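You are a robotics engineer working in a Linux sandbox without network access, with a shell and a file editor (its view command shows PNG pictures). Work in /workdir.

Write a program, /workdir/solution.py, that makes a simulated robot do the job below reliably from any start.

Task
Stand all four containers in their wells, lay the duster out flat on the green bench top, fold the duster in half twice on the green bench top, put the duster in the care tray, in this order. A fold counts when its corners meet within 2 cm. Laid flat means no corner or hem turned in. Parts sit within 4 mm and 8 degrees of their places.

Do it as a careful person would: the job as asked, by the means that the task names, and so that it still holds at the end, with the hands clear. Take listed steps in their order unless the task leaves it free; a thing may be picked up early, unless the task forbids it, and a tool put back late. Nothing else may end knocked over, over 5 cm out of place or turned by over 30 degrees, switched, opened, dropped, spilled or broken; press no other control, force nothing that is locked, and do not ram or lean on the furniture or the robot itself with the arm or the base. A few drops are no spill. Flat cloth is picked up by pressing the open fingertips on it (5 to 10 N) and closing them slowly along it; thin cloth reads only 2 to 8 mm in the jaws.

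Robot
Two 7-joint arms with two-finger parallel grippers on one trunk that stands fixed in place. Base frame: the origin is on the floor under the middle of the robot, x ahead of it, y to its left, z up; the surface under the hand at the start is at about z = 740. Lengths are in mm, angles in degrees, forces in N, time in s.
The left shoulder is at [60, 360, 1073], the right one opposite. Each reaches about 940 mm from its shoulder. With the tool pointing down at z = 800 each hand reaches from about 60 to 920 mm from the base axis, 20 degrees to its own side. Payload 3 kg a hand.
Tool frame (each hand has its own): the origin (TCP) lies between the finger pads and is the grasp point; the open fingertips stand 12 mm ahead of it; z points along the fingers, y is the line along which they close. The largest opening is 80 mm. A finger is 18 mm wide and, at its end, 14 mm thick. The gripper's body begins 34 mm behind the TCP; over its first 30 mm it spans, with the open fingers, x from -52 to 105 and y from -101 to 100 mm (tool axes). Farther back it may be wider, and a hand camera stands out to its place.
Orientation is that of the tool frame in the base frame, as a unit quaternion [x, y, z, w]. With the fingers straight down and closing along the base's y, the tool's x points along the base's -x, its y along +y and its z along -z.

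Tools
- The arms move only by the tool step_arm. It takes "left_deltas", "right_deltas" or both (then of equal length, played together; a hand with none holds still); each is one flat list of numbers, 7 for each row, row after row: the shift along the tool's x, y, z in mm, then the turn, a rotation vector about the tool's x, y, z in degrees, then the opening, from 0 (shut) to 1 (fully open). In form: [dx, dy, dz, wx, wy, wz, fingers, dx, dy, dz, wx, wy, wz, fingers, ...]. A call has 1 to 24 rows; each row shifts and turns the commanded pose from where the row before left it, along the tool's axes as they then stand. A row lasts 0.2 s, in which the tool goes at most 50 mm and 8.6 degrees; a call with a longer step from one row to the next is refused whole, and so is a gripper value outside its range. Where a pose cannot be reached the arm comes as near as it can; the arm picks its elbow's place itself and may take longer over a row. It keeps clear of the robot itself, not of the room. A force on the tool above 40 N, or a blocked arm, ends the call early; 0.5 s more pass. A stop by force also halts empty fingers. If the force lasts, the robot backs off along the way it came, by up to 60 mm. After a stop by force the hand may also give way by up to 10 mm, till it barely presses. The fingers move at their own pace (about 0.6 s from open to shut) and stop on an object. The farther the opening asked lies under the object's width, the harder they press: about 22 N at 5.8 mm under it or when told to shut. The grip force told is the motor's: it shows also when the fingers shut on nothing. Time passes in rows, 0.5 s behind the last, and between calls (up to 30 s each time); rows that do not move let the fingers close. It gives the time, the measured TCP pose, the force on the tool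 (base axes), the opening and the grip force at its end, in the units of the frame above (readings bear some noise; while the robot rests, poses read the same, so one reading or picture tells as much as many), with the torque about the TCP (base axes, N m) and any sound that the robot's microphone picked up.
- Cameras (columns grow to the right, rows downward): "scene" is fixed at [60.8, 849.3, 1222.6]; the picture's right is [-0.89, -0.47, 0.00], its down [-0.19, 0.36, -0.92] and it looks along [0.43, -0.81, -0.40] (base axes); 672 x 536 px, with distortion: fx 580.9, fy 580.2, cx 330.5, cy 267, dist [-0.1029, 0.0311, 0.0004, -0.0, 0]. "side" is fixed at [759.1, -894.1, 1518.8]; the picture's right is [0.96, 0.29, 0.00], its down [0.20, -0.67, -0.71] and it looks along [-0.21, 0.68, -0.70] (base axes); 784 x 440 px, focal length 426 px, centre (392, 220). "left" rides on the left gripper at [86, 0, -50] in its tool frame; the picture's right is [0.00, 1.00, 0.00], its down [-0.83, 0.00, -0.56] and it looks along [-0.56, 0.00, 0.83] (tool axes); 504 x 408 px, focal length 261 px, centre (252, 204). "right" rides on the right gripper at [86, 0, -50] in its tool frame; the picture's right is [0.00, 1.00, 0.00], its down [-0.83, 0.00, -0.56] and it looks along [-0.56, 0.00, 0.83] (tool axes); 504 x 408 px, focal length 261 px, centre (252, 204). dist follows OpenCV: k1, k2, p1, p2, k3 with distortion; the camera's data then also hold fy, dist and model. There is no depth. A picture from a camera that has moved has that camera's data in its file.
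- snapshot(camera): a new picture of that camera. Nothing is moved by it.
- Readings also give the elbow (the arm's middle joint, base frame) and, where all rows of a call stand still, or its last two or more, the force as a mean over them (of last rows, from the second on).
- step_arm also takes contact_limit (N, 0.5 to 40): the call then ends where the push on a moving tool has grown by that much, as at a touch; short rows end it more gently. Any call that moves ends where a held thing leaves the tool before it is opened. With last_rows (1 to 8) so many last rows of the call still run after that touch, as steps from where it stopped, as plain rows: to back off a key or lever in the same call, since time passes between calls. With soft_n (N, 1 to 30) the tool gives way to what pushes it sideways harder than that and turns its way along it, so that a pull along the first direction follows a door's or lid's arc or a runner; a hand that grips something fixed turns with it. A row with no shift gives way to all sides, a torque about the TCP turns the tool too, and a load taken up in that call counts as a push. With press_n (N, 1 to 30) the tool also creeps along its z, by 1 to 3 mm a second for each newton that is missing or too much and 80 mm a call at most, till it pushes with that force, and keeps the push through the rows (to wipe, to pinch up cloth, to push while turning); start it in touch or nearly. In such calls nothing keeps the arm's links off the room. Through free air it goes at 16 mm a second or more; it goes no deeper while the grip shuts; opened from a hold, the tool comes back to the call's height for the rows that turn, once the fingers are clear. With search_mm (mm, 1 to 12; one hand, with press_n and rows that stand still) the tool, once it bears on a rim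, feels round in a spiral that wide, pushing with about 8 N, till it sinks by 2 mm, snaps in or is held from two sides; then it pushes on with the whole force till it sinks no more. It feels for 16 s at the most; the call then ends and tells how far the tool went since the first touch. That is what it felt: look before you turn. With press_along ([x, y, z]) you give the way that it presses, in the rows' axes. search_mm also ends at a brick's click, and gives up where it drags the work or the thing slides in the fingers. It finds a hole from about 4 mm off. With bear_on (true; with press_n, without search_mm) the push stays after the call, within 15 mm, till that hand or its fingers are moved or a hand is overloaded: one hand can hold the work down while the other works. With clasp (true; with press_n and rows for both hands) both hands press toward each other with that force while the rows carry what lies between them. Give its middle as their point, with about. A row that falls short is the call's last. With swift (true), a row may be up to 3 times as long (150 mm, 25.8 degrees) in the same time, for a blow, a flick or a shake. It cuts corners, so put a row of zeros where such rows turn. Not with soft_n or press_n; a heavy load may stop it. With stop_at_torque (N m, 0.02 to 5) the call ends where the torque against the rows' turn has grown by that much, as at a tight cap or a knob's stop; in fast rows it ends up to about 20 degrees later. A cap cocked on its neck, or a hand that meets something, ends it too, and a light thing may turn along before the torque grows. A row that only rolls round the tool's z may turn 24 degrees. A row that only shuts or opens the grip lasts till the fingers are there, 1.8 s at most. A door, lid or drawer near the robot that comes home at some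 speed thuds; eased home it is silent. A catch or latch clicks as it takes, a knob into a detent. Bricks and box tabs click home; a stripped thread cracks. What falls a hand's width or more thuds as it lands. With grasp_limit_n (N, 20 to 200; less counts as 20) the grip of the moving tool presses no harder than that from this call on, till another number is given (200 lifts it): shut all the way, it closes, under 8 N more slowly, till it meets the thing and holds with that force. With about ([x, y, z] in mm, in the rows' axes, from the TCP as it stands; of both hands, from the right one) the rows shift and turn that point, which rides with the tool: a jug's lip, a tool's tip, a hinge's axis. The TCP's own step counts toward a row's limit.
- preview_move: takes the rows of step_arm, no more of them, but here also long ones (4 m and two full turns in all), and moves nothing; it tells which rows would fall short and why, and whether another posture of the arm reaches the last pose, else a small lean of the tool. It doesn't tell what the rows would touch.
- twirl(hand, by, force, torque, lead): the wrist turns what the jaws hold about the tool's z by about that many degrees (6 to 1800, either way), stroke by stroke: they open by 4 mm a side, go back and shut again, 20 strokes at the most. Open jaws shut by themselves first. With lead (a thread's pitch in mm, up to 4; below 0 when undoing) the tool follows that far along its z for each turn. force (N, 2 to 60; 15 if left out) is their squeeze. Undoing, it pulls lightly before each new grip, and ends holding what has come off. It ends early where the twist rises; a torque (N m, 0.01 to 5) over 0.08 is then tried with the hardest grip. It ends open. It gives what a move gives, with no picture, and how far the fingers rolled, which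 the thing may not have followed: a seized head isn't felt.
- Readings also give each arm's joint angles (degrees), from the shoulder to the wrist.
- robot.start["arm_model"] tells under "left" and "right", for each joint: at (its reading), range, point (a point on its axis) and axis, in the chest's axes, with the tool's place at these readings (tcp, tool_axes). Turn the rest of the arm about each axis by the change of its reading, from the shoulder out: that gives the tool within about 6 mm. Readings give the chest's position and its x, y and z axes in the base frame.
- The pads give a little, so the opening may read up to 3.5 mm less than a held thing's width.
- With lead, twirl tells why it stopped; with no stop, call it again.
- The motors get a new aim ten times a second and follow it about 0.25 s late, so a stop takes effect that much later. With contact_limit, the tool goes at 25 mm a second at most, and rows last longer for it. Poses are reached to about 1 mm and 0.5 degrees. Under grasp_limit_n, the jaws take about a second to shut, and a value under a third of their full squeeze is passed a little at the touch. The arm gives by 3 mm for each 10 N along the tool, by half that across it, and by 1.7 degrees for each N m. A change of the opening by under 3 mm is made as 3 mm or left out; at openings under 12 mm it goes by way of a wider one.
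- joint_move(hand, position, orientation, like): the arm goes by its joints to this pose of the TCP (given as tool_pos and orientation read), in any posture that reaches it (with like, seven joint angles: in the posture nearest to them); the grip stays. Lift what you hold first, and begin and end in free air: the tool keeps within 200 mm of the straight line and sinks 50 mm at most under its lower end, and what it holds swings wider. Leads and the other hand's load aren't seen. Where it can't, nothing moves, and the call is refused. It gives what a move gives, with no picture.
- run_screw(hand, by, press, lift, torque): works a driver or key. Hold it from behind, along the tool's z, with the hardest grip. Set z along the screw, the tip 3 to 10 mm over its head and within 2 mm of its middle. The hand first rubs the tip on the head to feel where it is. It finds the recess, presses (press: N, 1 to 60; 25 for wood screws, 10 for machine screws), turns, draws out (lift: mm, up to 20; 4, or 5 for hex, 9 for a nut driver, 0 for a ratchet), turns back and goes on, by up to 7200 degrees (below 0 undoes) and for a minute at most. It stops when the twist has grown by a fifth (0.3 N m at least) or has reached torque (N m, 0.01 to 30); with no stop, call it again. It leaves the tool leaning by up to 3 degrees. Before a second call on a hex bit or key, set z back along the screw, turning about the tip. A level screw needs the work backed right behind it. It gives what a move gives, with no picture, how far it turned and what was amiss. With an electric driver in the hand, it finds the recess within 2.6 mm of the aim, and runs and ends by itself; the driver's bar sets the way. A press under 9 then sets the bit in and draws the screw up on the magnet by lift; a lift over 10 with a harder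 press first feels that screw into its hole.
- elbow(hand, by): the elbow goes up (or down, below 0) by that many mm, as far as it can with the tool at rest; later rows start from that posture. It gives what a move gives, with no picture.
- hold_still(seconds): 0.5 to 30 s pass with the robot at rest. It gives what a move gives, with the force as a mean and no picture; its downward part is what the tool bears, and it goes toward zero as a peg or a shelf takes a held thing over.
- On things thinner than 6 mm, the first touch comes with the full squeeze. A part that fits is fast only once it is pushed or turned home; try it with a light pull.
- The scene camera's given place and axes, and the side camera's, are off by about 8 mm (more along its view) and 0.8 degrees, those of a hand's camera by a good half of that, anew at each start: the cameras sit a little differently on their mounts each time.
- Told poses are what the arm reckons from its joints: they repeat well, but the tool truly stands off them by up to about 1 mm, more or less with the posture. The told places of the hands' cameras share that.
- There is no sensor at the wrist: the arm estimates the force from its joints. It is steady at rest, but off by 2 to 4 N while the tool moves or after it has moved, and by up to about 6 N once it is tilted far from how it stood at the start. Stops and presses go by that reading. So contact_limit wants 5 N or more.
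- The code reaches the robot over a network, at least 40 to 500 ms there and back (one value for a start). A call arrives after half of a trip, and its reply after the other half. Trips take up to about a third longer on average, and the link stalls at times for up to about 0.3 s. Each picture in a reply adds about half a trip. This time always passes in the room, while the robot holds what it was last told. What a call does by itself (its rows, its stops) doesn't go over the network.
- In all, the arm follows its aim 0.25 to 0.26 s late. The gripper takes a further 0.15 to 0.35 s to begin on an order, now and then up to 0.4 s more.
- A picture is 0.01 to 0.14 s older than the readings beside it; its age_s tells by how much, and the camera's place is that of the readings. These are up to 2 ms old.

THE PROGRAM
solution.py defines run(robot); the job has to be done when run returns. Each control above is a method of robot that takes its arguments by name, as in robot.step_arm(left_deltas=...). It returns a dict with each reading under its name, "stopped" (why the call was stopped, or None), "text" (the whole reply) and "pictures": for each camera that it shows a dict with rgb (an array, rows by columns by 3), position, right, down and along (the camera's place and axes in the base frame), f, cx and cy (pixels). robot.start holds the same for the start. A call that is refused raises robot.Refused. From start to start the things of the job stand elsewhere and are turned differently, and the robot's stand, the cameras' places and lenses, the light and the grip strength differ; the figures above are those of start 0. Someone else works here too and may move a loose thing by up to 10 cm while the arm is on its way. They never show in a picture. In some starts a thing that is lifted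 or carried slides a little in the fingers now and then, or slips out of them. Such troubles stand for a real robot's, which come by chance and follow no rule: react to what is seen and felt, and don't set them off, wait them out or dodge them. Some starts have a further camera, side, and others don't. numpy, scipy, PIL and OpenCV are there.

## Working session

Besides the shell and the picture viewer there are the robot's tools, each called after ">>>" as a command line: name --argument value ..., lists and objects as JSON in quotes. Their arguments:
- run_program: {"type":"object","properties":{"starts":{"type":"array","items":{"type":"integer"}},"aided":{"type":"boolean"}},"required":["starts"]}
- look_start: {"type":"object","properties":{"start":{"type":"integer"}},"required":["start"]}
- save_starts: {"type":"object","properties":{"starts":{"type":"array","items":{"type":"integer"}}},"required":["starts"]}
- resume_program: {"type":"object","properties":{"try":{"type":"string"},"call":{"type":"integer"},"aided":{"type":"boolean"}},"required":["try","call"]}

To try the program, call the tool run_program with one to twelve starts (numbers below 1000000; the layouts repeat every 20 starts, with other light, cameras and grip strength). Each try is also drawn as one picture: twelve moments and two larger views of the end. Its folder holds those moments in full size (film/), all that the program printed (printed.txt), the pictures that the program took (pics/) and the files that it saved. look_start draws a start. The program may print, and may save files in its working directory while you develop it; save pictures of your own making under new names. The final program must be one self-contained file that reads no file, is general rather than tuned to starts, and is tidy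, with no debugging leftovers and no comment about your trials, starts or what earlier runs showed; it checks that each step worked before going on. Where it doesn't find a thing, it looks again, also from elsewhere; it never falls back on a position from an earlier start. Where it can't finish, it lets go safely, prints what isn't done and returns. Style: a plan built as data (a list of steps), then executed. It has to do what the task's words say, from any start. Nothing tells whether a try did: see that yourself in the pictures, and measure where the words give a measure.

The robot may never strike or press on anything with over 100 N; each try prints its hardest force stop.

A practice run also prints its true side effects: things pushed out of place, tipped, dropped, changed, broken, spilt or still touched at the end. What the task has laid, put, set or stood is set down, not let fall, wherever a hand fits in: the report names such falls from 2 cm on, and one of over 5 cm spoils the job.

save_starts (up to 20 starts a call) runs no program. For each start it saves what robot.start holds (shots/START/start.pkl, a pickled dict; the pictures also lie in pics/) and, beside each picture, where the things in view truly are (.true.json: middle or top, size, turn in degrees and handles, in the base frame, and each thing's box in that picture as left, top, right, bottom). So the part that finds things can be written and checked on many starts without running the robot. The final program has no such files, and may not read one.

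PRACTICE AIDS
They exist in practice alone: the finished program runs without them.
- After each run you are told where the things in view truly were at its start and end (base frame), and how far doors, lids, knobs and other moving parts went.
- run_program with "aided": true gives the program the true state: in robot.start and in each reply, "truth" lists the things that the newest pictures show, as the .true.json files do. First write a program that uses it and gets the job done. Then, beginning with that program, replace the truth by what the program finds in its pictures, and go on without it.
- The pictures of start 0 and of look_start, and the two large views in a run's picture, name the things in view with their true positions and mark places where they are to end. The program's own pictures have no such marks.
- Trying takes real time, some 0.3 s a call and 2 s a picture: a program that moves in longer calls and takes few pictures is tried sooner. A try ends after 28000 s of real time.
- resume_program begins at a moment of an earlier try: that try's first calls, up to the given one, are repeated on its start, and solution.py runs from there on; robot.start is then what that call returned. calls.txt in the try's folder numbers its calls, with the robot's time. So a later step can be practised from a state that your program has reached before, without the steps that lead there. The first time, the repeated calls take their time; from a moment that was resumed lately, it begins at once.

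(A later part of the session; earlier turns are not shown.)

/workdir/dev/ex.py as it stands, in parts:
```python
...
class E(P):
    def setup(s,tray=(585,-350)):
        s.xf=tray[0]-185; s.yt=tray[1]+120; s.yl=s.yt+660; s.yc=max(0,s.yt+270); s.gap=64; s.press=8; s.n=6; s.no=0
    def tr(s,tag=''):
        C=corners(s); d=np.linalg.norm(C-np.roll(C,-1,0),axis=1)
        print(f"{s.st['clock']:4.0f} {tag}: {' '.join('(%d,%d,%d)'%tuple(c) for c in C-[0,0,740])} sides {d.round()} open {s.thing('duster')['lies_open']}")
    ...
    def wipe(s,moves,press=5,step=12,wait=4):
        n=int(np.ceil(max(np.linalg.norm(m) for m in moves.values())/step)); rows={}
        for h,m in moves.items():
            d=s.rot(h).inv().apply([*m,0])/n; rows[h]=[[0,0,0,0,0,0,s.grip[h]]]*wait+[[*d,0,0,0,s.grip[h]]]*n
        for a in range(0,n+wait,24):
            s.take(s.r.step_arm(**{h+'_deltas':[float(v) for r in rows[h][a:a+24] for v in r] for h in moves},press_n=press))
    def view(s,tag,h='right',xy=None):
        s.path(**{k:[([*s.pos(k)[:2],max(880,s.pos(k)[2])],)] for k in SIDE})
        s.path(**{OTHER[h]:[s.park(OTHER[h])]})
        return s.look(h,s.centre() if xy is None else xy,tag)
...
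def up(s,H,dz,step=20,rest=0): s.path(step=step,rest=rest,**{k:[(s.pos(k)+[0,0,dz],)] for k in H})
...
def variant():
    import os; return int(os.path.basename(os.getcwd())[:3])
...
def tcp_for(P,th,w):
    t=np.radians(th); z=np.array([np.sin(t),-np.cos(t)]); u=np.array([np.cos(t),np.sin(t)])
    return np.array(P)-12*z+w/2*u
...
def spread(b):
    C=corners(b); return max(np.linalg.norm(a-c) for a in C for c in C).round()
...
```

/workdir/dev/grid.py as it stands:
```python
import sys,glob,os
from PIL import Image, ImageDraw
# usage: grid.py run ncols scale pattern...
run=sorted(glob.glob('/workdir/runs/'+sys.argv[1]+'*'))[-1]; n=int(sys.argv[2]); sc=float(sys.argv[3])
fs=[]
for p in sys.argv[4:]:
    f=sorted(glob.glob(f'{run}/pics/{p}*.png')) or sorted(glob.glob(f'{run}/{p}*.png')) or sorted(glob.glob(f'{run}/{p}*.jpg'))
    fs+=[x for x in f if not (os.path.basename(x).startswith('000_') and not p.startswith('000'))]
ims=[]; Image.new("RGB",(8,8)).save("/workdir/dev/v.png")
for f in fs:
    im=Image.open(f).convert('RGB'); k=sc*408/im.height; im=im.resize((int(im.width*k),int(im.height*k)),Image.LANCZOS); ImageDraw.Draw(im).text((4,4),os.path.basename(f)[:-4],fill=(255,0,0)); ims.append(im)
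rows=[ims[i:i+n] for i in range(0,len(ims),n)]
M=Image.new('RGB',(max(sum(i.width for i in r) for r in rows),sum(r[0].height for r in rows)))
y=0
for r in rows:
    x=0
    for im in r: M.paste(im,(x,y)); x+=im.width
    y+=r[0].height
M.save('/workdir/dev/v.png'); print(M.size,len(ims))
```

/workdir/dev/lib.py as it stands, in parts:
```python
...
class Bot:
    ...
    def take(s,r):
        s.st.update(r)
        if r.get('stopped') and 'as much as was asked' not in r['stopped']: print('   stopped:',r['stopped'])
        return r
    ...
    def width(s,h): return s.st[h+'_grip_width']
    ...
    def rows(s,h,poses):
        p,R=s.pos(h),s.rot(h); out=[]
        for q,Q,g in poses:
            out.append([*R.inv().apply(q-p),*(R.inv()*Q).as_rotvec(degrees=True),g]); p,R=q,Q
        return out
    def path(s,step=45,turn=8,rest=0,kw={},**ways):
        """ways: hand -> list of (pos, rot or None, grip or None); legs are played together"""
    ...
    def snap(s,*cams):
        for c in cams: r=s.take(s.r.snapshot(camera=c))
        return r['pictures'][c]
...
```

>>> resume_program --try "051_start4" --call 146 --aided true

```text
start 4: the program ran to its end; ended at 392 s after 19 calls; force stops 0; side effects: none; picture: runs/052_start4/film.png
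truly, at the start (base frame, mm): light oil bottle middle [764.0, 28.0, 790.0], turned -125.0 degrees; metal polish pot middle [679.0, 311.0, 766.0], turned -30.0 degrees; grease tub middle [585.0, 169.0, 770.0], turned 25.0 degrees; wax stick middle [575.0, 347.0, 771.0], turned -132.0 degrees; duster middle [690.0, -43.0, 760.0], its own corners [[676.0, -68.0, 741.0], [673.0, 66.0, 742.0], [662.0, -48.0, 817.0], [657.0, -173.0, 741.0]], 23% lying open; green bench top top [660.0, -35.0, 740.0], turned 90.0 degrees; care tray top [554.0, -350.0, 748.0], turned 90.0 degrees; care tray middle [585.0, -350.0, 754.0], turned -90.0 degrees
truly, at the end (base frame, mm): light oil bottle middle [430.0, 403.0, 790.0], turned -126.0 degrees; metal polish pot middle [597.0, 406.0, 766.0], turned -30.0 degrees; grease tub middle [523.0, 404.0, 770.0], turned 26.0 degrees; wax stick middle [481.0, 405.0, 771.0], turned -134.0 degrees; duster middle [553.0, -363.0, 752.0], its own corners [[472.0, -310.0, 754.0], [484.0, -281.0, 749.0], [482.0, -283.0, 750.0], [485.0, -279.0, 751.0]], 29% lying open; green bench top top [660.0, -35.0, 740.0], turned 90.0 degrees; care tray top [554.0, -350.0, 748.0], turned 90.0 degrees; care tray middle [585.0, -350.0, 754.0], turned -90.0 degrees
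truly, parts that move: light switch rocker turns from -7 (shut) to 7 (open) degrees: 7 at the start, 7 to 7 on the way, 7 at the end
 356 packet: (638,86,6) (645,85,1) (645,86,3) (653,88,4) sides [ 9.  2.  8. 15.] open 0.27
488.0 660.0 -82.0 89.0
  nip [(array([501.3,   4.2, 762.6]), 3.2)]
 371 pinched: (617,86,6) (631,86,1) (630,87,3) (637,86,4) sides [15.  2.  7. 20.] open 0.25
 373 lifted: (597,83,6) (611,83,1) (611,84,3) (618,83,3) sides [15.  2.  7. 21.] open 0.22
 378 rim: (469,-133,6) (473,-114,1) (472,-114,3) (473,-107,3) sides [20.  2.  7. 26.] open 0.18
 382 in: (473,-308,14) (484,-281,9) (482,-283,10) (486,-279,11) sides [30.  3.  6. 32.] open 0.26
 392 tray: (472,-310,14) (484,-281,9) (482,-283,10) (485,-279,11) sides [32.  3.  5. 34.] open 0.29
SPREAD 34.0
```

>>> resume_program --try "051_start4" --call 146 --aided true

```text
start 4: the program ran to its end; ended at 388 s after 19 calls; force stops 0; side effects: none; picture: runs/053_start4/film.png
truly, at the start (base frame, mm): light oil bottle middle [764.0, 28.0, 790.0], turned -125.0 degrees; metal polish pot middle [679.0, 311.0, 766.0], turned -30.0 degrees; grease tub middle [585.0, 169.0, 770.0], turned 25.0 degrees; wax stick middle [575.0, 347.0, 771.0], turned -132.0 degrees; duster middle [690.0, -43.0, 760.0], its own corners [[676.0, -68.0, 741.0], [673.0, 66.0, 742.0], [662.0, -48.0, 817.0], [657.0, -173.0, 741.0]], 23% lying open; green bench top top [660.0, -35.0, 740.0], turned 90.0 degrees; care tray top [554.0, -350.0, 748.0], turned 90.0 degrees; care tray middle [585.0, -350.0, 754.0], turned -90.0 degrees
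truly, at the end (base frame, mm): light oil bottle middle [430.0, 403.0, 790.0], turned -126.0 degrees; metal polish pot middle [597.0, 406.0, 766.0], turned -30.0 degrees; grease tub middle [523.0, 404.0, 770.0], turned 26.0 degrees; wax stick middle [481.0, 405.0, 771.0], turned -134.0 degrees; duster middle [575.0, 11.0, 744.0], its own corners [[636.0, 88.0, 746.0], [646.0, 85.0, 741.0], [646.0, 86.0, 743.0], [653.0, 87.0, 744.0]], 26% lying open; green bench top top [660.0, -35.0, 740.0], turned 90.0 degrees; care tray top [554.0, -350.0, 748.0], turned 90.0 degrees; light switch rocker middle [933.0, 250.0, 1193.0], turned to 7.0 degrees (shut -7.0, open 7.0)
truly, parts that move: light switch rocker turns from -7 (shut) to 7 (open) degrees: 7 at the start, 7 to 7 on the way, 7 at the end
 356 packet: (638,86,6) (645,85,1) (645,86,3) (653,88,4) sides [ 9.  2.  8. 15.] open 0.27
488.0 660.0 -82.0 89.0
   stopped: stopped in row 9 (right hand): the held thing left the tool; the commanded pose is now the measured one
  nip [(array([518.5,   3.6, 756.7]), 29.2)]
 365 pinched: (636,88,6) (646,85,1) (646,86,3) (653,87,4) sides [12.  2.  7. 17.] open 0.25
 367 lifted: (636,88,6) (646,85,1) (646,86,3) (653,87,4) sides [12.  2.  7. 17.] open 0.26
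 372 rim: (636,88,6) (646,85,1) (646,86,3) (653,87,4) sides [12.  2.  7. 17.] open 0.26
 376 in: (636,88,6) (646,85,1) (646,86,3) (653,87,4) sides [12.  2.  7. 17.] open 0.26
 387 tray: (636,88,6) (646,85,1) (646,86,3) (653,87,4) sides [12.  2.  7. 17.] open 0.26
SPREAD 17.0
```

>>> resume_program --try "051_start4" --call 146 --aided true

```text
start 4: the program ran to its end; ended at 391 s after 19 calls; force stops 0; side effects: none; picture: runs/054_start4/film.png
truly, at the start (base frame, mm): light oil bottle middle [764.0, 28.0, 790.0], turned -125.0 degrees; metal polish pot middle [679.0, 311.0, 766.0], turned -30.0 degrees; grease tub middle [585.0, 169.0, 770.0], turned 25.0 degrees; wax stick middle [575.0, 347.0, 771.0], turned -132.0 degrees; duster middle [690.0, -43.0, 760.0], its own corners [[676.0, -68.0, 741.0], [673.0, 66.0, 742.0], [662.0, -48.0, 817.0], [657.0, -173.0, 741.0]], 23% lying open; green bench top top [660.0, -35.0, 740.0], turned 90.0 degrees; care tray top [554.0, -350.0, 748.0], turned 90.0 degrees; care tray middle [585.0, -350.0, 754.0], turned -90.0 degrees
truly, at the end (base frame, mm): light oil bottle middle [430.0, 403.0, 790.0], turned -126.0 degrees; metal polish pot middle [597.0, 406.0, 766.0], turned -30.0 degrees; grease tub middle [523.0, 404.0, 770.0], turned 26.0 degrees; wax stick middle [481.0, 405.0, 771.0], turned -134.0 degrees; duster middle [570.0, -14.0, 744.0], its own corners [[625.0, 69.0, 746.0], [631.0, 69.0, 741.0], [631.0, 70.0, 743.0], [639.0, 72.0, 744.0]], 27% lying open; green bench top top [660.0, -35.0, 740.0], turned 90.0 degrees; care tray top [554.0, -350.0, 748.0], turned 90.0 degrees; light switch rocker middle [933.0, 250.0, 1193.0], turned to 7.0 degrees (shut -7.0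, open 7.0)
truly, parts that move: light switch rocker turns from -7 (shut) to 7 (open) degrees: 7 at the start, 7 to 7 on the way, 7 at the end
 356 packet: (638,86,6) (645,85,1) (645,86,3) (653,88,4) sides [ 9.  2.  8. 15.] open 0.27
488.0 660.0 -82.0 89.0
  nip [(array([533.2, -69. , 756.3]), 0.0)]
 370 pinched: (625,69,6) (631,69,1) (631,70,3) (638,72,4) sides [ 8.  2.  7. 13.] open 0.26
 372 lifted: (625,69,6) (631,69,1) (631,70,3) (639,72,4) sides [ 8.  2.  8. 14.] open 0.27
 375 rim: (625,69,6) (631,69,1) (631,70,3) (639,72,4) sides [ 8.  2.  8. 14.] open 0.27
 380 in: (625,69,6) (631,69,1) (631,70,3) (639,72,4) sides [ 8.  2.  8. 14.] open 0.27
 390 tray: (625,69,6) (631,69,1) (631,70,3) (639,72,4) sides [ 8.  2.  8. 14.] open 0.27
SPREAD 14.0
```

```bash
cd /workdir; python dev/grid.py 052 4 0.9 '*'
```

```text
(1819, 734) 8
```

View /workdir/dev/v.png

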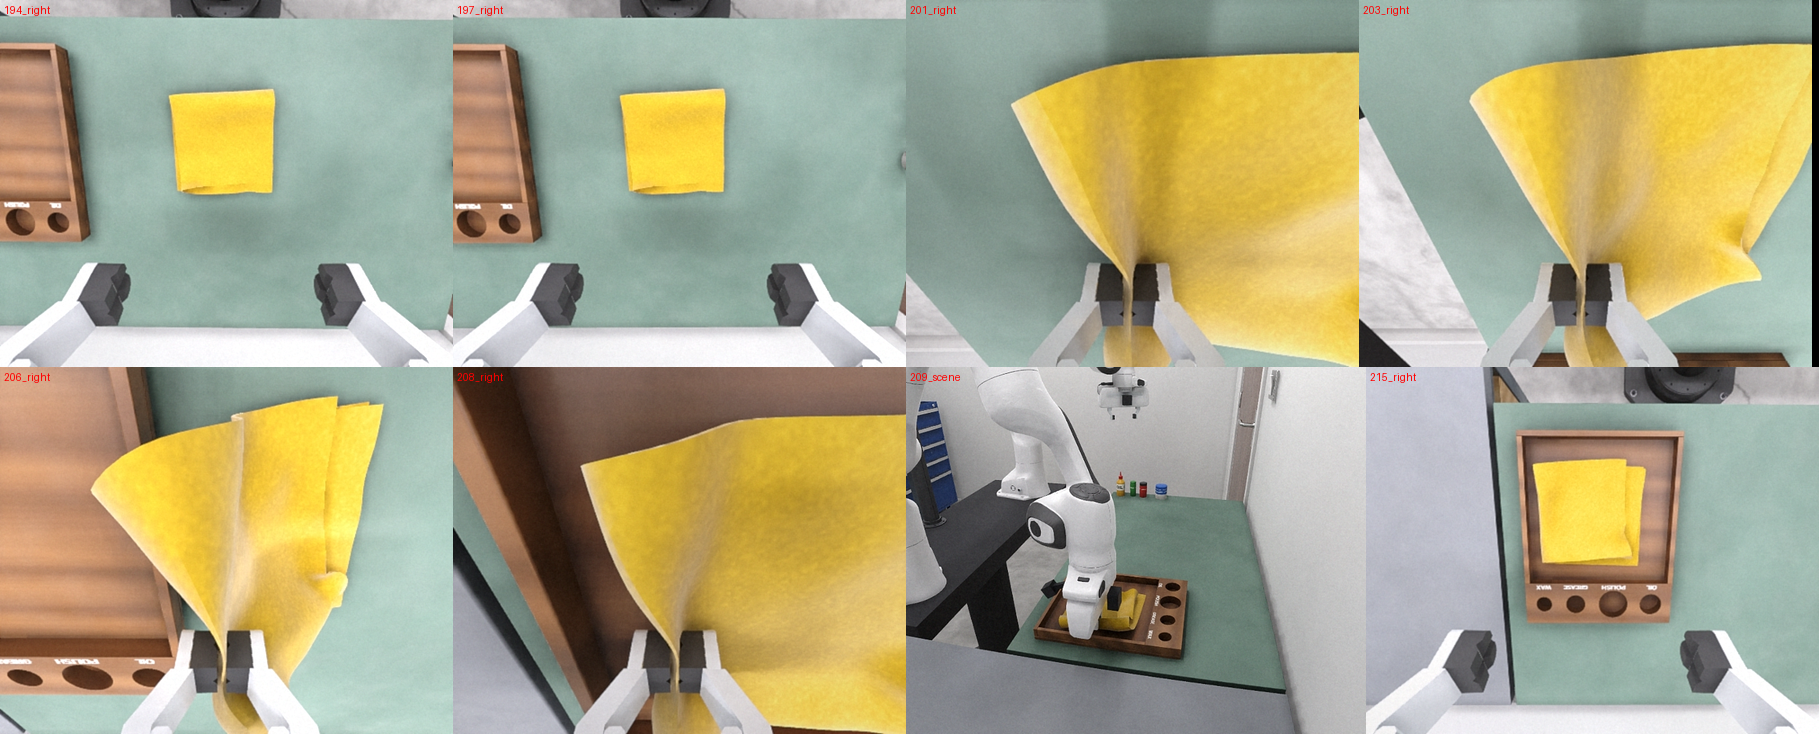

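```bash
cd /workdir; cat >> dev/ex.py <<'EOF'
def one(s,h,x,y,z,th,yaw=-90,g=None): return ([x,y,z],Rot.from_euler('y',-th,degrees=True)*ori(yaw),g)
def scoop1(s,h,y,th=20,w=80,yaw=-90,zz=747):
    xf=s.xf; g=w/80
    def at(P,ww=w,gg=None):
        x,z=tcp_for(P,th,ww); return one(s,h,x,y,z,th,yaw,g if gg is None else gg)
    s.path(step=30,rest=1,**{h:[at((xf-35,800)),at((xf-35,721))]})
    s.path(step=6,rest=1,**{h:[at((xf-17,721)),at((xf-3,742)),at((xf+1,zz))]})
    s.snap(h); s.tr('raised')
    ws=[w,w]+list(np.linspace(w,3,9)[1:]); gs=list(np.linspace(w,0,9)[1:]/80)+[0,0]
    s.path(rest=1,**{h:[at((xf+1,zz),a,b) for a,b in zip(ws,gs)]})
    s.snap(h); s.tr('shut'); print('w',s.width(h))
E.scoop1=scoop1
EOF
cat > solution.py <<'EOF'
import sys; sys.path.insert(0,'/workdir/dev')
from ex import *
def run(robot):
    b=E(robot); b.setup(); v=variant()-55; h='right'; xf=b.xf=390
    b.snap(h); x0,x1,y0,y1=492,655,-76,86; yc=5
    tx,ty=554,-350
    b.path(step=35,rest=1,**{h:[([x0+55,yc,830],ori(0),.9),([x0+55,yc,764],)]})
    b.wipe({h:[xf-[15,22][v]-x0,0]},press=4); b.snap(h); b.tr('dragged'); b.up([h],90)
    b.go(h,[xf-30,yc,860],ori(-90)); b.snap(h)
    b.scoop1(h,yc,th=[20,35][v],zz=[750,750][v])
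    th=[20,35][v]
    def P(x,y,z,a,t=th): return ([x,y,z],Rot.from_euler('z',a,degrees=True)*one(b,h,0,0,0,t)[1])
    b.path(step=20,**{h:[P(xf,yc,800,0),P(xf+20,yc-40,825,25),P(xf+80,yc-120,835,65,20),P(tx,-190,835,90,20)]})
    b.snap(h); b.tr('rim')
    b.path(step=20,rest=1,**{h:[P(tx,ty,825,90,20),P(tx,ty-50,800,90,20),P(tx,ty-58,778,90,15)]}); b.snap(h); b.tr('in'); b.snap('scene')
    b.go(h,g=.6,rest=2); b.snap(h); b.tr('open'); b.up([h],100)
    b.view('tray'); print('SPREAD',spread(b))
EOF
```

```text
(no output)
```

>>> resume_program --try "051_start4" --call 146 --aided true

```text
start 4: the program ran to its end; ended at 399 s after 24 calls; force stops 0; side effects: none; picture: runs/055_start4/film.png
truly, at the start (base frame, mm): light oil bottle middle [764.0, 28.0, 790.0], turned -125.0 degrees; metal polish pot middle [679.0, 311.0, 766.0], turned -30.0 degrees; grease tub middle [585.0, 169.0, 770.0], turned 25.0 degrees; wax stick middle [575.0, 347.0, 771.0], turned -132.0 degrees; duster middle [690.0, -43.0, 760.0], its own corners [[676.0, -68.0, 741.0], [673.0, 66.0, 742.0], [662.0, -48.0, 817.0], [657.0, -173.0, 741.0]], 23% lying open; green bench top top [660.0, -35.0, 740.0], turned 90.0 degrees; care tray top [554.0, -350.0, 748.0], turned 90.0 degrees; care tray middle [585.0, -350.0, 754.0], turned -90.0 degrees
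truly, at the end (base frame, mm): light oil bottle middle [430.0, 403.0, 790.0], turned -126.0 degrees; metal polish pot middle [597.0, 406.0, 766.0], turned -30.0 degrees; grease tub middle [523.0, 404.0, 770.0], turned 26.0 degrees; wax stick middle [481.0, 405.0, 771.0], turned -134.0 degrees; duster middle [471.0, 9.0, 743.0], its own corners [[535.0, 84.0, 746.0], [545.0, 84.0, 741.0], [544.0, 85.0, 743.0], [549.0, 85.0, 744.0]], 27% lying open; green bench top top [660.0, -35.0, 740.0], turned 90.0 degrees; care tray top [554.0, -350.0, 748.0], turned 90.0 degrees
truly, parts that move: light switch rocker turns from -7 (shut) to 7 (open) degrees: 7 at the start, 7 to 7 on the way, 7 at the end
 362 dragged: (535,84,6) (545,84,1) (544,85,3) (549,85,4) sides [11.  2.  5. 14.] open 0.27
 374 raised: (534,84,6) (544,84,1) (544,85,3) (548,85,4) sides [11.  2.  4. 14.] open 0.27
 378 shut: (535,84,6) (545,84,1) (544,85,3) (549,85,4) sides [11.  2.  5. 14.] open 0.27
w 0.0
 383 rim: (535,84,6) (545,84,1) (544,85,3) (549,85,4) sides [11.  2.  5. 14.] open 0.27
 387 in: (535,84,6) (545,84,1) (544,85,3) (549,85,4) sides [11.  2.  5. 14.] open 0.27
 390 open: (535,84,6) (545,84,1) (544,85,3) (549,85,4) sides [11.  2.  5. 14.] open 0.27
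 398 tray: (535,84,6) (545,84,1) (544,85,3) (549,85,4) sides [11.  2.  5. 14.] open 0.27
SPREAD 14.0
```

>>> resume_program --try "051_start4" --call 146 --aided true

```text
start 4: the program ran to its end; ended at 399 s after 24 calls; force stops 0; side effects: none; picture: runs/056_start4/film.png
truly, at the start (base frame, mm): light oil bottle middle [764.0, 28.0, 790.0], turned -125.0 degrees; metal polish pot middle [679.0, 311.0, 766.0], turned -30.0 degrees; grease tub middle [585.0, 169.0, 770.0], turned 25.0 degrees; wax stick middle [575.0, 347.0, 771.0], turned -132.0 degrees; duster middle [690.0, -43.0, 760.0], its own corners [[676.0, -68.0, 741.0], [673.0, 66.0, 742.0], [662.0, -48.0, 817.0], [657.0, -173.0, 741.0]], 23% lying open; green bench top top [660.0, -35.0, 740.0], turned 90.0 degrees; care tray top [554.0, -350.0, 748.0], turned 90.0 degrees; care tray middle [585.0, -350.0, 754.0], turned -90.0 degrees
truly, at the end (base frame, mm): light oil bottle middle [430.0, 403.0, 790.0], turned -126.0 degrees; metal polish pot middle [597.0, 406.0, 766.0], turned -30.0 degrees; grease tub middle [523.0, 404.0, 770.0], turned 26.0 degrees; wax stick middle [481.0, 405.0, 771.0], turned -134.0 degrees; duster middle [550.0, -345.0, 752.0], its own corners [[476.0, -286.0, 754.0], [473.0, -273.0, 749.0], [473.0, -270.0, 751.0], [477.0, -265.0, 751.0]], 26% lying open; green bench top top [660.0, -35.0, 740.0], turned 90.0 degrees; care tray top [554.0, -350.0, 748.0], turned 90.0 degrees; care tray middle [585.0, -350.0, 754.0], turned -90.0 degrees
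truly, parts that move: light switch rocker turns from -7 (shut) to 7 (open) degrees: 7 at the start, 7 to 7 on the way, 7 at the end
 362 dragged: (527,86,6) (536,86,1) (536,87,3) (541,87,4) sides [10.  2.  5. 14.] open 0.27
 375 raised: (527,85,6) (536,86,1) (536,87,3) (541,87,4) sides [10.  2.  5. 14.] open 0.26
 378 shut: (518,81,6) (532,84,1) (532,85,3) (537,82,3) sides [15.  2.  6. 19.] open 0.26
w 3.6
 384 rim: (469,-118,6) (464,-106,1) (463,-105,3) (465,-99,3) sides [14.  2.  6. 20.] open 0.19
 388 in: (477,-286,17) (473,-273,9) (473,-270,11) (477,-265,11) sides [16.  4.  6. 22.] open 0.24
 392 open: (476,-286,14) (473,-273,9) (473,-270,11) (477,-265,11) sides [14.  4.  6. 21.] open 0.26
 398 tray: (476,-286,14) (473,-273,9) (473,-270,11) (477,-265,11) sides [14.  4.  6. 21.] open 0.26
SPREAD 21.0
```

```bash
cd /workdir; python dev/grid.py 055 5 0.8 '*'
```

```text
(2021, 978) 11
```

View /workdir/dev/v.png

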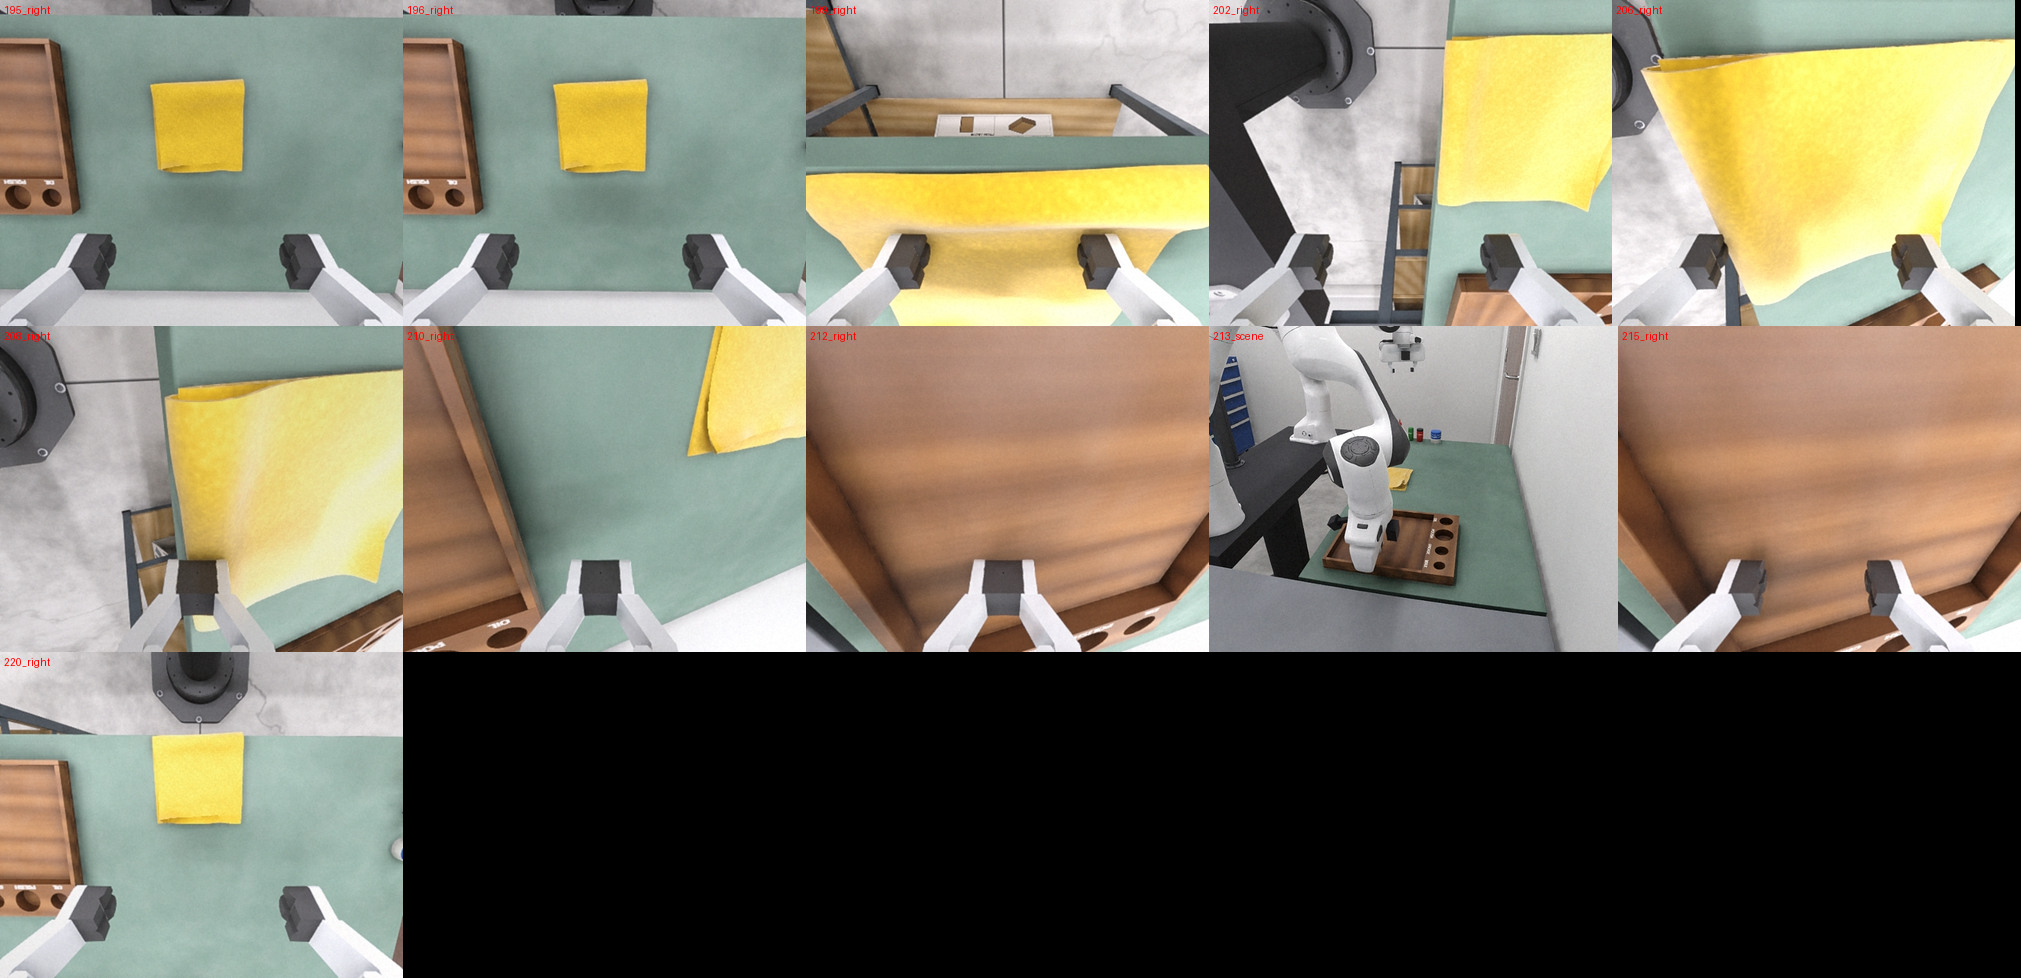

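```bash
cd /workdir; cat >> dev/ex.py <<'EOF'
def scoop1(s,h,y,th=20,w=80,yaw=-90,zz=747,oh=30,dx=1):
    xf=s.xf; g=w/80
    def at(P,ww=w,gg=None):
        x,z=tcp_for(P,th,ww); return one(s,h,x,y,z,th,yaw,g if gg is None else gg)
    s.path(step=30,rest=1,**{h:[at((xf-oh-15,800)),at((xf-oh-15,721))]})
    s.path(step=6,rest=1,**{h:[at((xf-17,721)),at((xf-3,742)),at((xf+dx,zz))]})
    s.snap(h); s.tr('raised')
    ws=[w,w]+list(np.linspace(w,3,9)[1:]); gs=list(np.linspace(w,0,9)[1:]/80)+[0,0]
    s.path(rest=1,**{h:[at((xf+dx,zz),a,b) for a,b in zip(ws,gs)]})
    s.snap(h); s.tr('shut'); print('w',s.width(h))
E.scoop1=scoop1
EOF
cat > solution.py <<'EOF'
import sys; sys.path.insert(0,'/workdir/dev')
from ex import *
def run(robot):
    b=E(robot); b.setup(); v=variant()-57; h='right'; xf=b.xf=390
    b.snap(h); x0,x1,y0,y1=492,655,-76,86; yc=5
    tx,ty=554,-350; oh=[22,30][v]
    b.path(step=35,rest=1,**{h:[([x0+75,yc,830],ori(0),.9),([x0+75,yc,764],)]})
    b.wipe({h:[xf-oh-15-x0,0]},press=4,wait=8); b.snap(h); b.tr('dragged'); b.up([h],90)
    b.go(h,[xf-30,yc,860],ori(-90)); b.snap(h)
    th=[20,20][v]
    b.scoop1(h,yc,th=th,zz=747,oh=oh)
    def P(x,y,z,a,t=th): return ([x,y,z],Rot.from_euler('z',a,degrees=True)*one(b,h,0,0,0,t)[1])
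    b.path(step=20,**{h:[P(xf,yc,800,0),P(xf+20,yc-40,825,25),P(xf+80,yc-120,835,65,20),P(tx,-190,835,90,20)]})
    b.snap(h); b.tr('rim')
    b.path(step=20,rest=1,**{h:[P(tx,ty,825,90,20),P(tx,ty-40,800,90,20),P(tx,ty-50,778,90,15)]}); b.snap(h); b.tr('in')
    b.go(h,g=.6,rest=2); b.snap(h); b.tr('open'); b.up([h],100)
    b.view('tray'); print('SPREAD',spread(b))
EOF
```

```text
(no output)
```

>>> resume_program --try "051_start4" --call 146 --aided true

```text
start 4: the program ran to its end; ended at 398 s after 23 calls; force stops 0; side effects: none; picture: runs/057_start4/film.png
truly, at the start (base frame, mm): light oil bottle middle [764.0, 28.0, 790.0], turned -125.0 degrees; metal polish pot middle [679.0, 311.0, 766.0], turned -30.0 degrees; grease tub middle [585.0, 169.0, 770.0], turned 25.0 degrees; wax stick middle [575.0, 347.0, 771.0], turned -132.0 degrees; duster middle [690.0, -43.0, 760.0], its own corners [[676.0, -68.0, 741.0], [673.0, 66.0, 742.0], [662.0, -48.0, 817.0], [657.0, -173.0, 741.0]], 23% lying open; green bench top top [660.0, -35.0, 740.0], turned 90.0 degrees; care tray top [554.0, -350.0, 748.0], turned 90.0 degrees; care tray middle [585.0, -350.0, 754.0], turned -90.0 degrees
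truly, at the end (base frame, mm): light oil bottle middle [430.0, 403.0, 790.0], turned -126.0 degrees; metal polish pot middle [597.0, 406.0, 766.0], turned -30.0 degrees; grease tub middle [523.0, 404.0, 770.0], turned 26.0 degrees; wax stick middle [481.0, 405.0, 771.0], turned -134.0 degrees; duster middle [559.0, -348.0, 754.0], its own corners [[459.0, -328.0, 749.0], [497.0, -255.0, 750.0], [496.0, -254.0, 752.0], [492.0, -271.0, 752.0]], 30% lying open; green bench top top [660.0, -35.0, 740.0], turned 90.0 degrees; care tray top [554.0, -350.0, 748.0], turned 90.0 degrees; care tray middle [585.0, -350.0, 754.0], turned -90.0 degrees
truly, parts that move: light switch rocker turns from -7 (shut) to 7 (open) degrees: 7 at the start, 7 to 7 on the way, 7 at the end
 363 dragged: (499,87,6) (506,86,1) (505,87,3) (513,88,4) sides [ 9.  2.  8. 14.] open 0.27
 376 raised: (507,88,6) (514,87,1) (513,88,3) (521,89,4) sides [ 9.  2.  8. 14.] open 0.24
 379 shut: (478,96,6) (505,91,1) (505,92,3) (512,88,3) sides [28.  2.  8. 35.] open 0.25
w 3.2
 384 rim: (463,-180,10) (472,-120,1) (471,-121,3) (476,-116,3) sides [61.  2.  7. 66.] open 0.19
 388 in: (459,-333,11) (497,-255,10) (496,-254,12) (492,-271,12) sides [87.  2. 17. 70.] open 0.27
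 391 open: (459,-329,9) (497,-255,10) (496,-254,12) (492,-271,12) sides [83.  2. 17. 67.] open 0.29
 398 tray: (459,-328,9) (497,-255,10) (496,-254,12) (492,-271,12) sides [82.  2. 17. 66.] open 0.3
SPREAD 83.0
```

>>> resume_program --try "051_start4" --call 146 --aided true

```text
start 4: the program ran to its end; ended at 399 s after 23 calls; force stops 0; side effects: none; picture: runs/058_start4/film.png
truly, at the start (base frame, mm): light oil bottle middle [764.0, 28.0, 790.0], turned -125.0 degrees; metal polish pot middle [679.0, 311.0, 766.0], turned -30.0 degrees; grease tub middle [585.0, 169.0, 770.0], turned 25.0 degrees; wax stick middle [575.0, 347.0, 771.0], turned -132.0 degrees; duster middle [690.0, -43.0, 760.0], its own corners [[676.0, -68.0, 741.0], [673.0, 66.0, 742.0], [662.0, -48.0, 817.0], [657.0, -173.0, 741.0]], 23% lying open; green bench top top [660.0, -35.0, 740.0], turned 90.0 degrees; care tray top [554.0, -350.0, 748.0], turned 90.0 degrees; care tray middle [585.0, -350.0, 754.0], turned -90.0 degrees
truly, at the end (base frame, mm): light oil bottle middle [430.0, 403.0, 790.0], turned -126.0 degrees; metal polish pot middle [597.0, 406.0, 766.0], turned -30.0 degrees; grease tub middle [523.0, 404.0, 770.0], turned 26.0 degrees; wax stick middle [481.0, 405.0, 771.0], turned -134.0 degrees; duster middle [546.0, -381.0, 760.0], its own corners [[463.0, -342.0, 754.0], [468.0, -318.0, 749.0], [465.0, -321.0, 750.0], [464.0, -321.0, 752.0]], 21% lying open; green bench top top [660.0, -35.0, 740.0], turned 90.0 degrees; care tray top [554.0, -350.0, 748.0], turned 90.0 degrees; care tray middle [585.0, -350.0, 754.0], turned -90.0 degrees
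truly, parts that move: light switch rocker turns from -7 (shut) to 7 (open) degrees: 7 at the start, 7 to 7 on the way, 7 at the end
 363 dragged: (491,87,6) (498,86,1) (498,87,3) (506,88,4) sides [ 9.  2.  8. 15.] open 0.25
 376 raised: (488,86,6) (498,86,1) (498,87,3) (502,87,4) sides [11.  2.  4. 14.] open 0.22
 380 shut: (462,84,6) (475,86,1) (475,87,3) (478,86,4) sides [14.  2.  3. 16.] open 0.19
w 8.4
 385 rim: (468,-172,16) (468,-168,1) (467,-166,2) (468,-161,1) sides [16.  2.  5. 19.] open 0.13
 389 in: (464,-342,14) (468,-319,9) (465,-321,10) (464,-322,12) sides [24.  4.  2. 20.] open 0.18
 392 open: (463,-342,14) (468,-318,9) (465,-321,10) (464,-321,12) sides [25.  4.  2. 21.] open 0.21
 398 tray: (463,-342,14) (468,-318,9) (465,-321,10) (464,-321,12) sides [25.  4.  2. 21.] open 0.21
SPREAD 25.0
```

```bash
cd /workdir; python dev/grid.py 058 5 0.8 '*'
```

```text
(2015, 652) 10
```

View /workdir/dev/v.png

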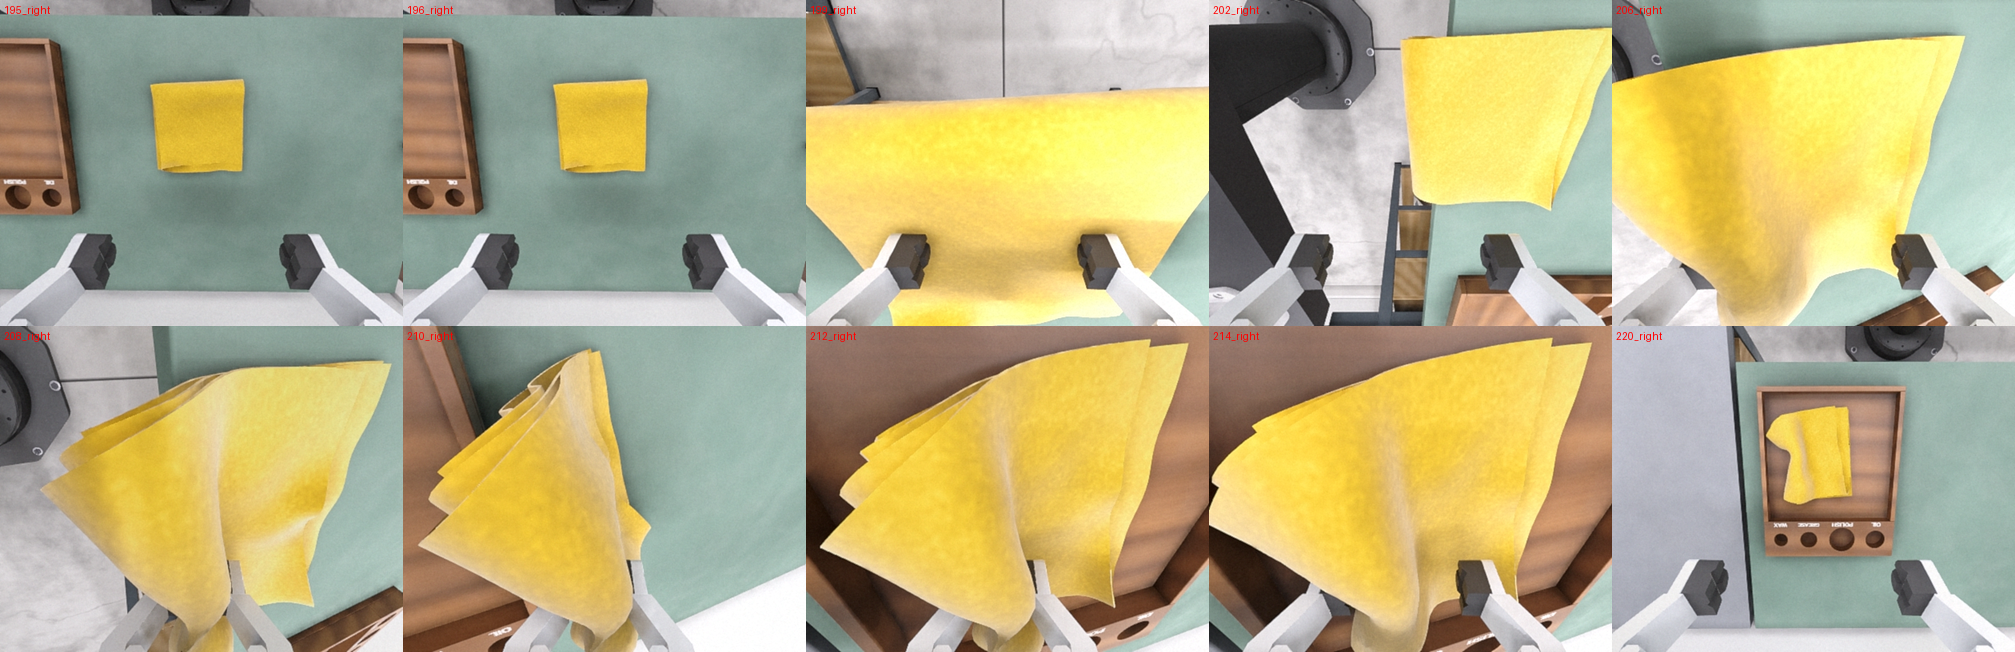

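```bash
cd /workdir; cat > solution.py <<'EOF'
import sys; sys.path.insert(0,'/workdir/dev')
from ex import *
def run(robot):
    b=E(robot); b.setup(); v=variant()-59; h='right'; xf=b.xf=390
    c0=np.array([573,5.]); yc=5
    tx,ty=554,-350; oh=20; c1=np.array([xf-oh+81,yc])
    b.path(step=35,rest=1,**{h:[([*c0,830],ori(-90),.9),([*c0,764],)]})
    P=[(np.array([*c0,764]),ori(-90),.9)]*8+[(np.array([*(c0+(c1-c0)*k/16),764]),ori(-90+90*k/16),.9) for k in range(1,17)]
    b.take(robot.step_arm(right_deltas=[float(v) for r in b.rows(h,P) for v in r],press_n=4))
    b.snap(h); b.tr('dragged'); b.up([h],90)
    b.go(h,[xf-30,yc,860],ori(-90)); b.snap(h)
    th=[20,35][v]; yc+=25
    b.scoop1(h,yc,th=th,zz=750,oh=oh)
    def P(x,y,z,a,t=th): return ([x,y,z],Rot.from_euler('z',a,degrees=True)*one(b,h,0,0,0,t)[1])
    tx-=25
    b.path(step=20,**{h:[P(xf,yc,800,0),P(xf+20,yc-40,825,25),P(xf+80,yc-120,835,65,20),P(tx,-190,835,90,20)]})
    b.snap(h); b.tr('rim')
    b.path(step=20,rest=1,**{h:[P(tx,ty,825,90,20),P(tx,ty-40,800,90,20),P(tx,ty-55,778,90,15)]}); b.snap(h); b.tr('in')
    b.go(h,g=.7,rest=2); b.snap(h); b.tr('open'); b.up([h],100)
    b.view('tray'); print('SPREAD',spread(b))
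EOF
```

```text
(no output)
```

>>> resume_program --try "051_start4" --call 146 --aided true

```text
start 4: the program ran to its end; ended at 400 s after 22 calls; force stops 0; side effects: none; picture: runs/059_start4/film.png
truly, at the start (base frame, mm): light oil bottle middle [764.0, 28.0, 790.0], turned -125.0 degrees; metal polish pot middle [679.0, 311.0, 766.0], turned -30.0 degrees; grease tub middle [585.0, 169.0, 770.0], turned 25.0 degrees; wax stick middle [575.0, 347.0, 771.0], turned -132.0 degrees; duster middle [690.0, -43.0, 760.0], its own corners [[676.0, -68.0, 741.0], [673.0, 66.0, 742.0], [662.0, -48.0, 817.0], [657.0, -173.0, 741.0]], 23% lying open; green bench top top [660.0, -35.0, 740.0], turned 90.0 degrees; care tray top [554.0, -350.0, 748.0], turned 90.0 degrees; care tray middle [585.0, -350.0, 754.0], turned -90.0 degrees
truly, at the end (base frame, mm): light oil bottle middle [430.0, 403.0, 790.0], turned -126.0 degrees; metal polish pot middle [597.0, 406.0, 766.0], turned -30.0 degrees; grease tub middle [523.0, 404.0, 770.0], turned 26.0 degrees; wax stick middle [481.0, 405.0, 771.0], turned -134.0 degrees; duster middle [537.0, -346.0, 752.0], its own corners [[469.0, -416.0, 754.0], [461.0, -415.0, 749.0], [458.0, -416.0, 751.0], [454.0, -415.0, 752.0]], 27% lying open; green bench top top [660.0, -35.0, 740.0], turned 90.0 degrees; care tray top [554.0, -350.0, 748.0], turned 90.0 degrees; care tray middle [585.0, -350.0, 754.0], turned -90.0 degrees
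truly, parts that move: light switch rocker turns from -7 (shut) to 7 (open) degrees: 7 at the start, 7 to 7 on the way, 7 at the end
 364 dragged: (401,90,6) (407,103,1) (406,103,3) (407,107,4) sides [15.  2.  4. 18.] open 0.27
 376 raised: (404,90,13) (407,102,3) (406,102,6) (407,106,7) sides [16.  3.  4. 17.] open 0.27
 380 shut: (392,90,18) (384,98,6) (384,100,7) (388,104,10) sides [16.  2.  6. 17.] open 0.26
w 4.0
 386 rim: (467,-183,84) (468,-214,63) (459,-190,79) (455,-189,80) sides [37. 30.  4. 14.] open 0.2
 390 in: (470,-391,35) (462,-414,16) (459,-409,28) (455,-409,29) sides [31. 13.  4. 24.] open 0.26
 392 open: (469,-416,14) (461,-415,9) (458,-416,11) (454,-415,12) sides [ 9.  4.  4. 15.] open 0.27
 399 tray: (469,-416,14) (461,-415,9) (458,-416,11) (454,-415,12) sides [ 9.  4.  4. 15.] open 0.27
SPREAD 15.0
```

>>> resume_program --try "051_start4" --call 146 --aided true

```text
start 4: the program ran to its end; ended at 401 s after 22 calls; force stops 0; side effects: none; picture: runs/060_start4/film.png
truly, at the start (base frame, mm): light oil bottle middle [764.0, 28.0, 790.0], turned -125.0 degrees; metal polish pot middle [679.0, 311.0, 766.0], turned -30.0 degrees; grease tub middle [585.0, 169.0, 770.0], turned 25.0 degrees; wax stick middle [575.0, 347.0, 771.0], turned -132.0 degrees; duster middle [690.0, -43.0, 760.0], its own corners [[676.0, -68.0, 741.0], [673.0, 66.0, 742.0], [662.0, -48.0, 817.0], [657.0, -173.0, 741.0]], 23% lying open; green bench top top [660.0, -35.0, 740.0], turned 90.0 degrees; care tray top [554.0, -350.0, 748.0], turned 90.0 degrees; care tray middle [585.0, -350.0, 754.0], turned -90.0 degrees
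truly, at the end (base frame, mm): light oil bottle middle [430.0, 403.0, 790.0], turned -126.0 degrees; metal polish pot middle [597.0, 406.0, 766.0], turned -30.0 degrees; grease tub middle [523.0, 404.0, 770.0], turned 26.0 degrees; wax stick middle [481.0, 405.0, 771.0], turned -134.0 degrees; duster middle [545.0, -350.0, 752.0], its own corners [[489.0, -432.0, 754.0], [486.0, -433.0, 749.0], [484.0, -433.0, 751.0], [475.0, -434.0, 752.0]], 28% lying open; green bench top top [660.0, -35.0, 740.0], turned 90.0 degrees; care tray top [554.0, -350.0, 748.0], turned 90.0 degrees; care tray middle [585.0, -350.0, 754.0], turned -90.0 degrees
truly, parts that move: light switch rocker turns from -7 (shut) to 7 (open) degrees: 7 at the start, 7 to 7 on the way, 7 at the end
 364 dragged: (371,73,3) (373,80,-2) (371,80,0) (370,87,1) sides [ 9.  3.  7. 14.] open 0.27
 377 raised: (382,73,29) (378,79,15) (379,79,20) (376,86,22) sides [16.  5.  8. 16.] open 0.25
 381 shut: (380,73,31) (373,77,15) (375,79,21) (373,85,22) sides [18.  7.  6. 17.] open 0.26
w 4.4
 386 rim: (486,-186,105) (488,-214,87) (482,-201,98) (475,-197,103) sides [33. 18.  9. 16.] open 0.2
 391 in: (486,-403,49) (486,-423,33) (483,-414,44) (477,-415,48) sides [26. 15.  7. 15.] open 0.25
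 393 open: (489,-432,16) (486,-433,9) (484,-433,11) (475,-434,12) sides [ 8.  3.  9. 15.] open 0.28
 400 tray: (489,-432,14) (486,-433,9) (484,-433,11) (475,-434,12) sides [ 6.  3.  9. 14.] open 0.28
SPREAD 14.0
```

```bash
cd /workdir; python dev/grid.py 059 5 0.8 '*'
```

```text
(2015, 652) 9
```

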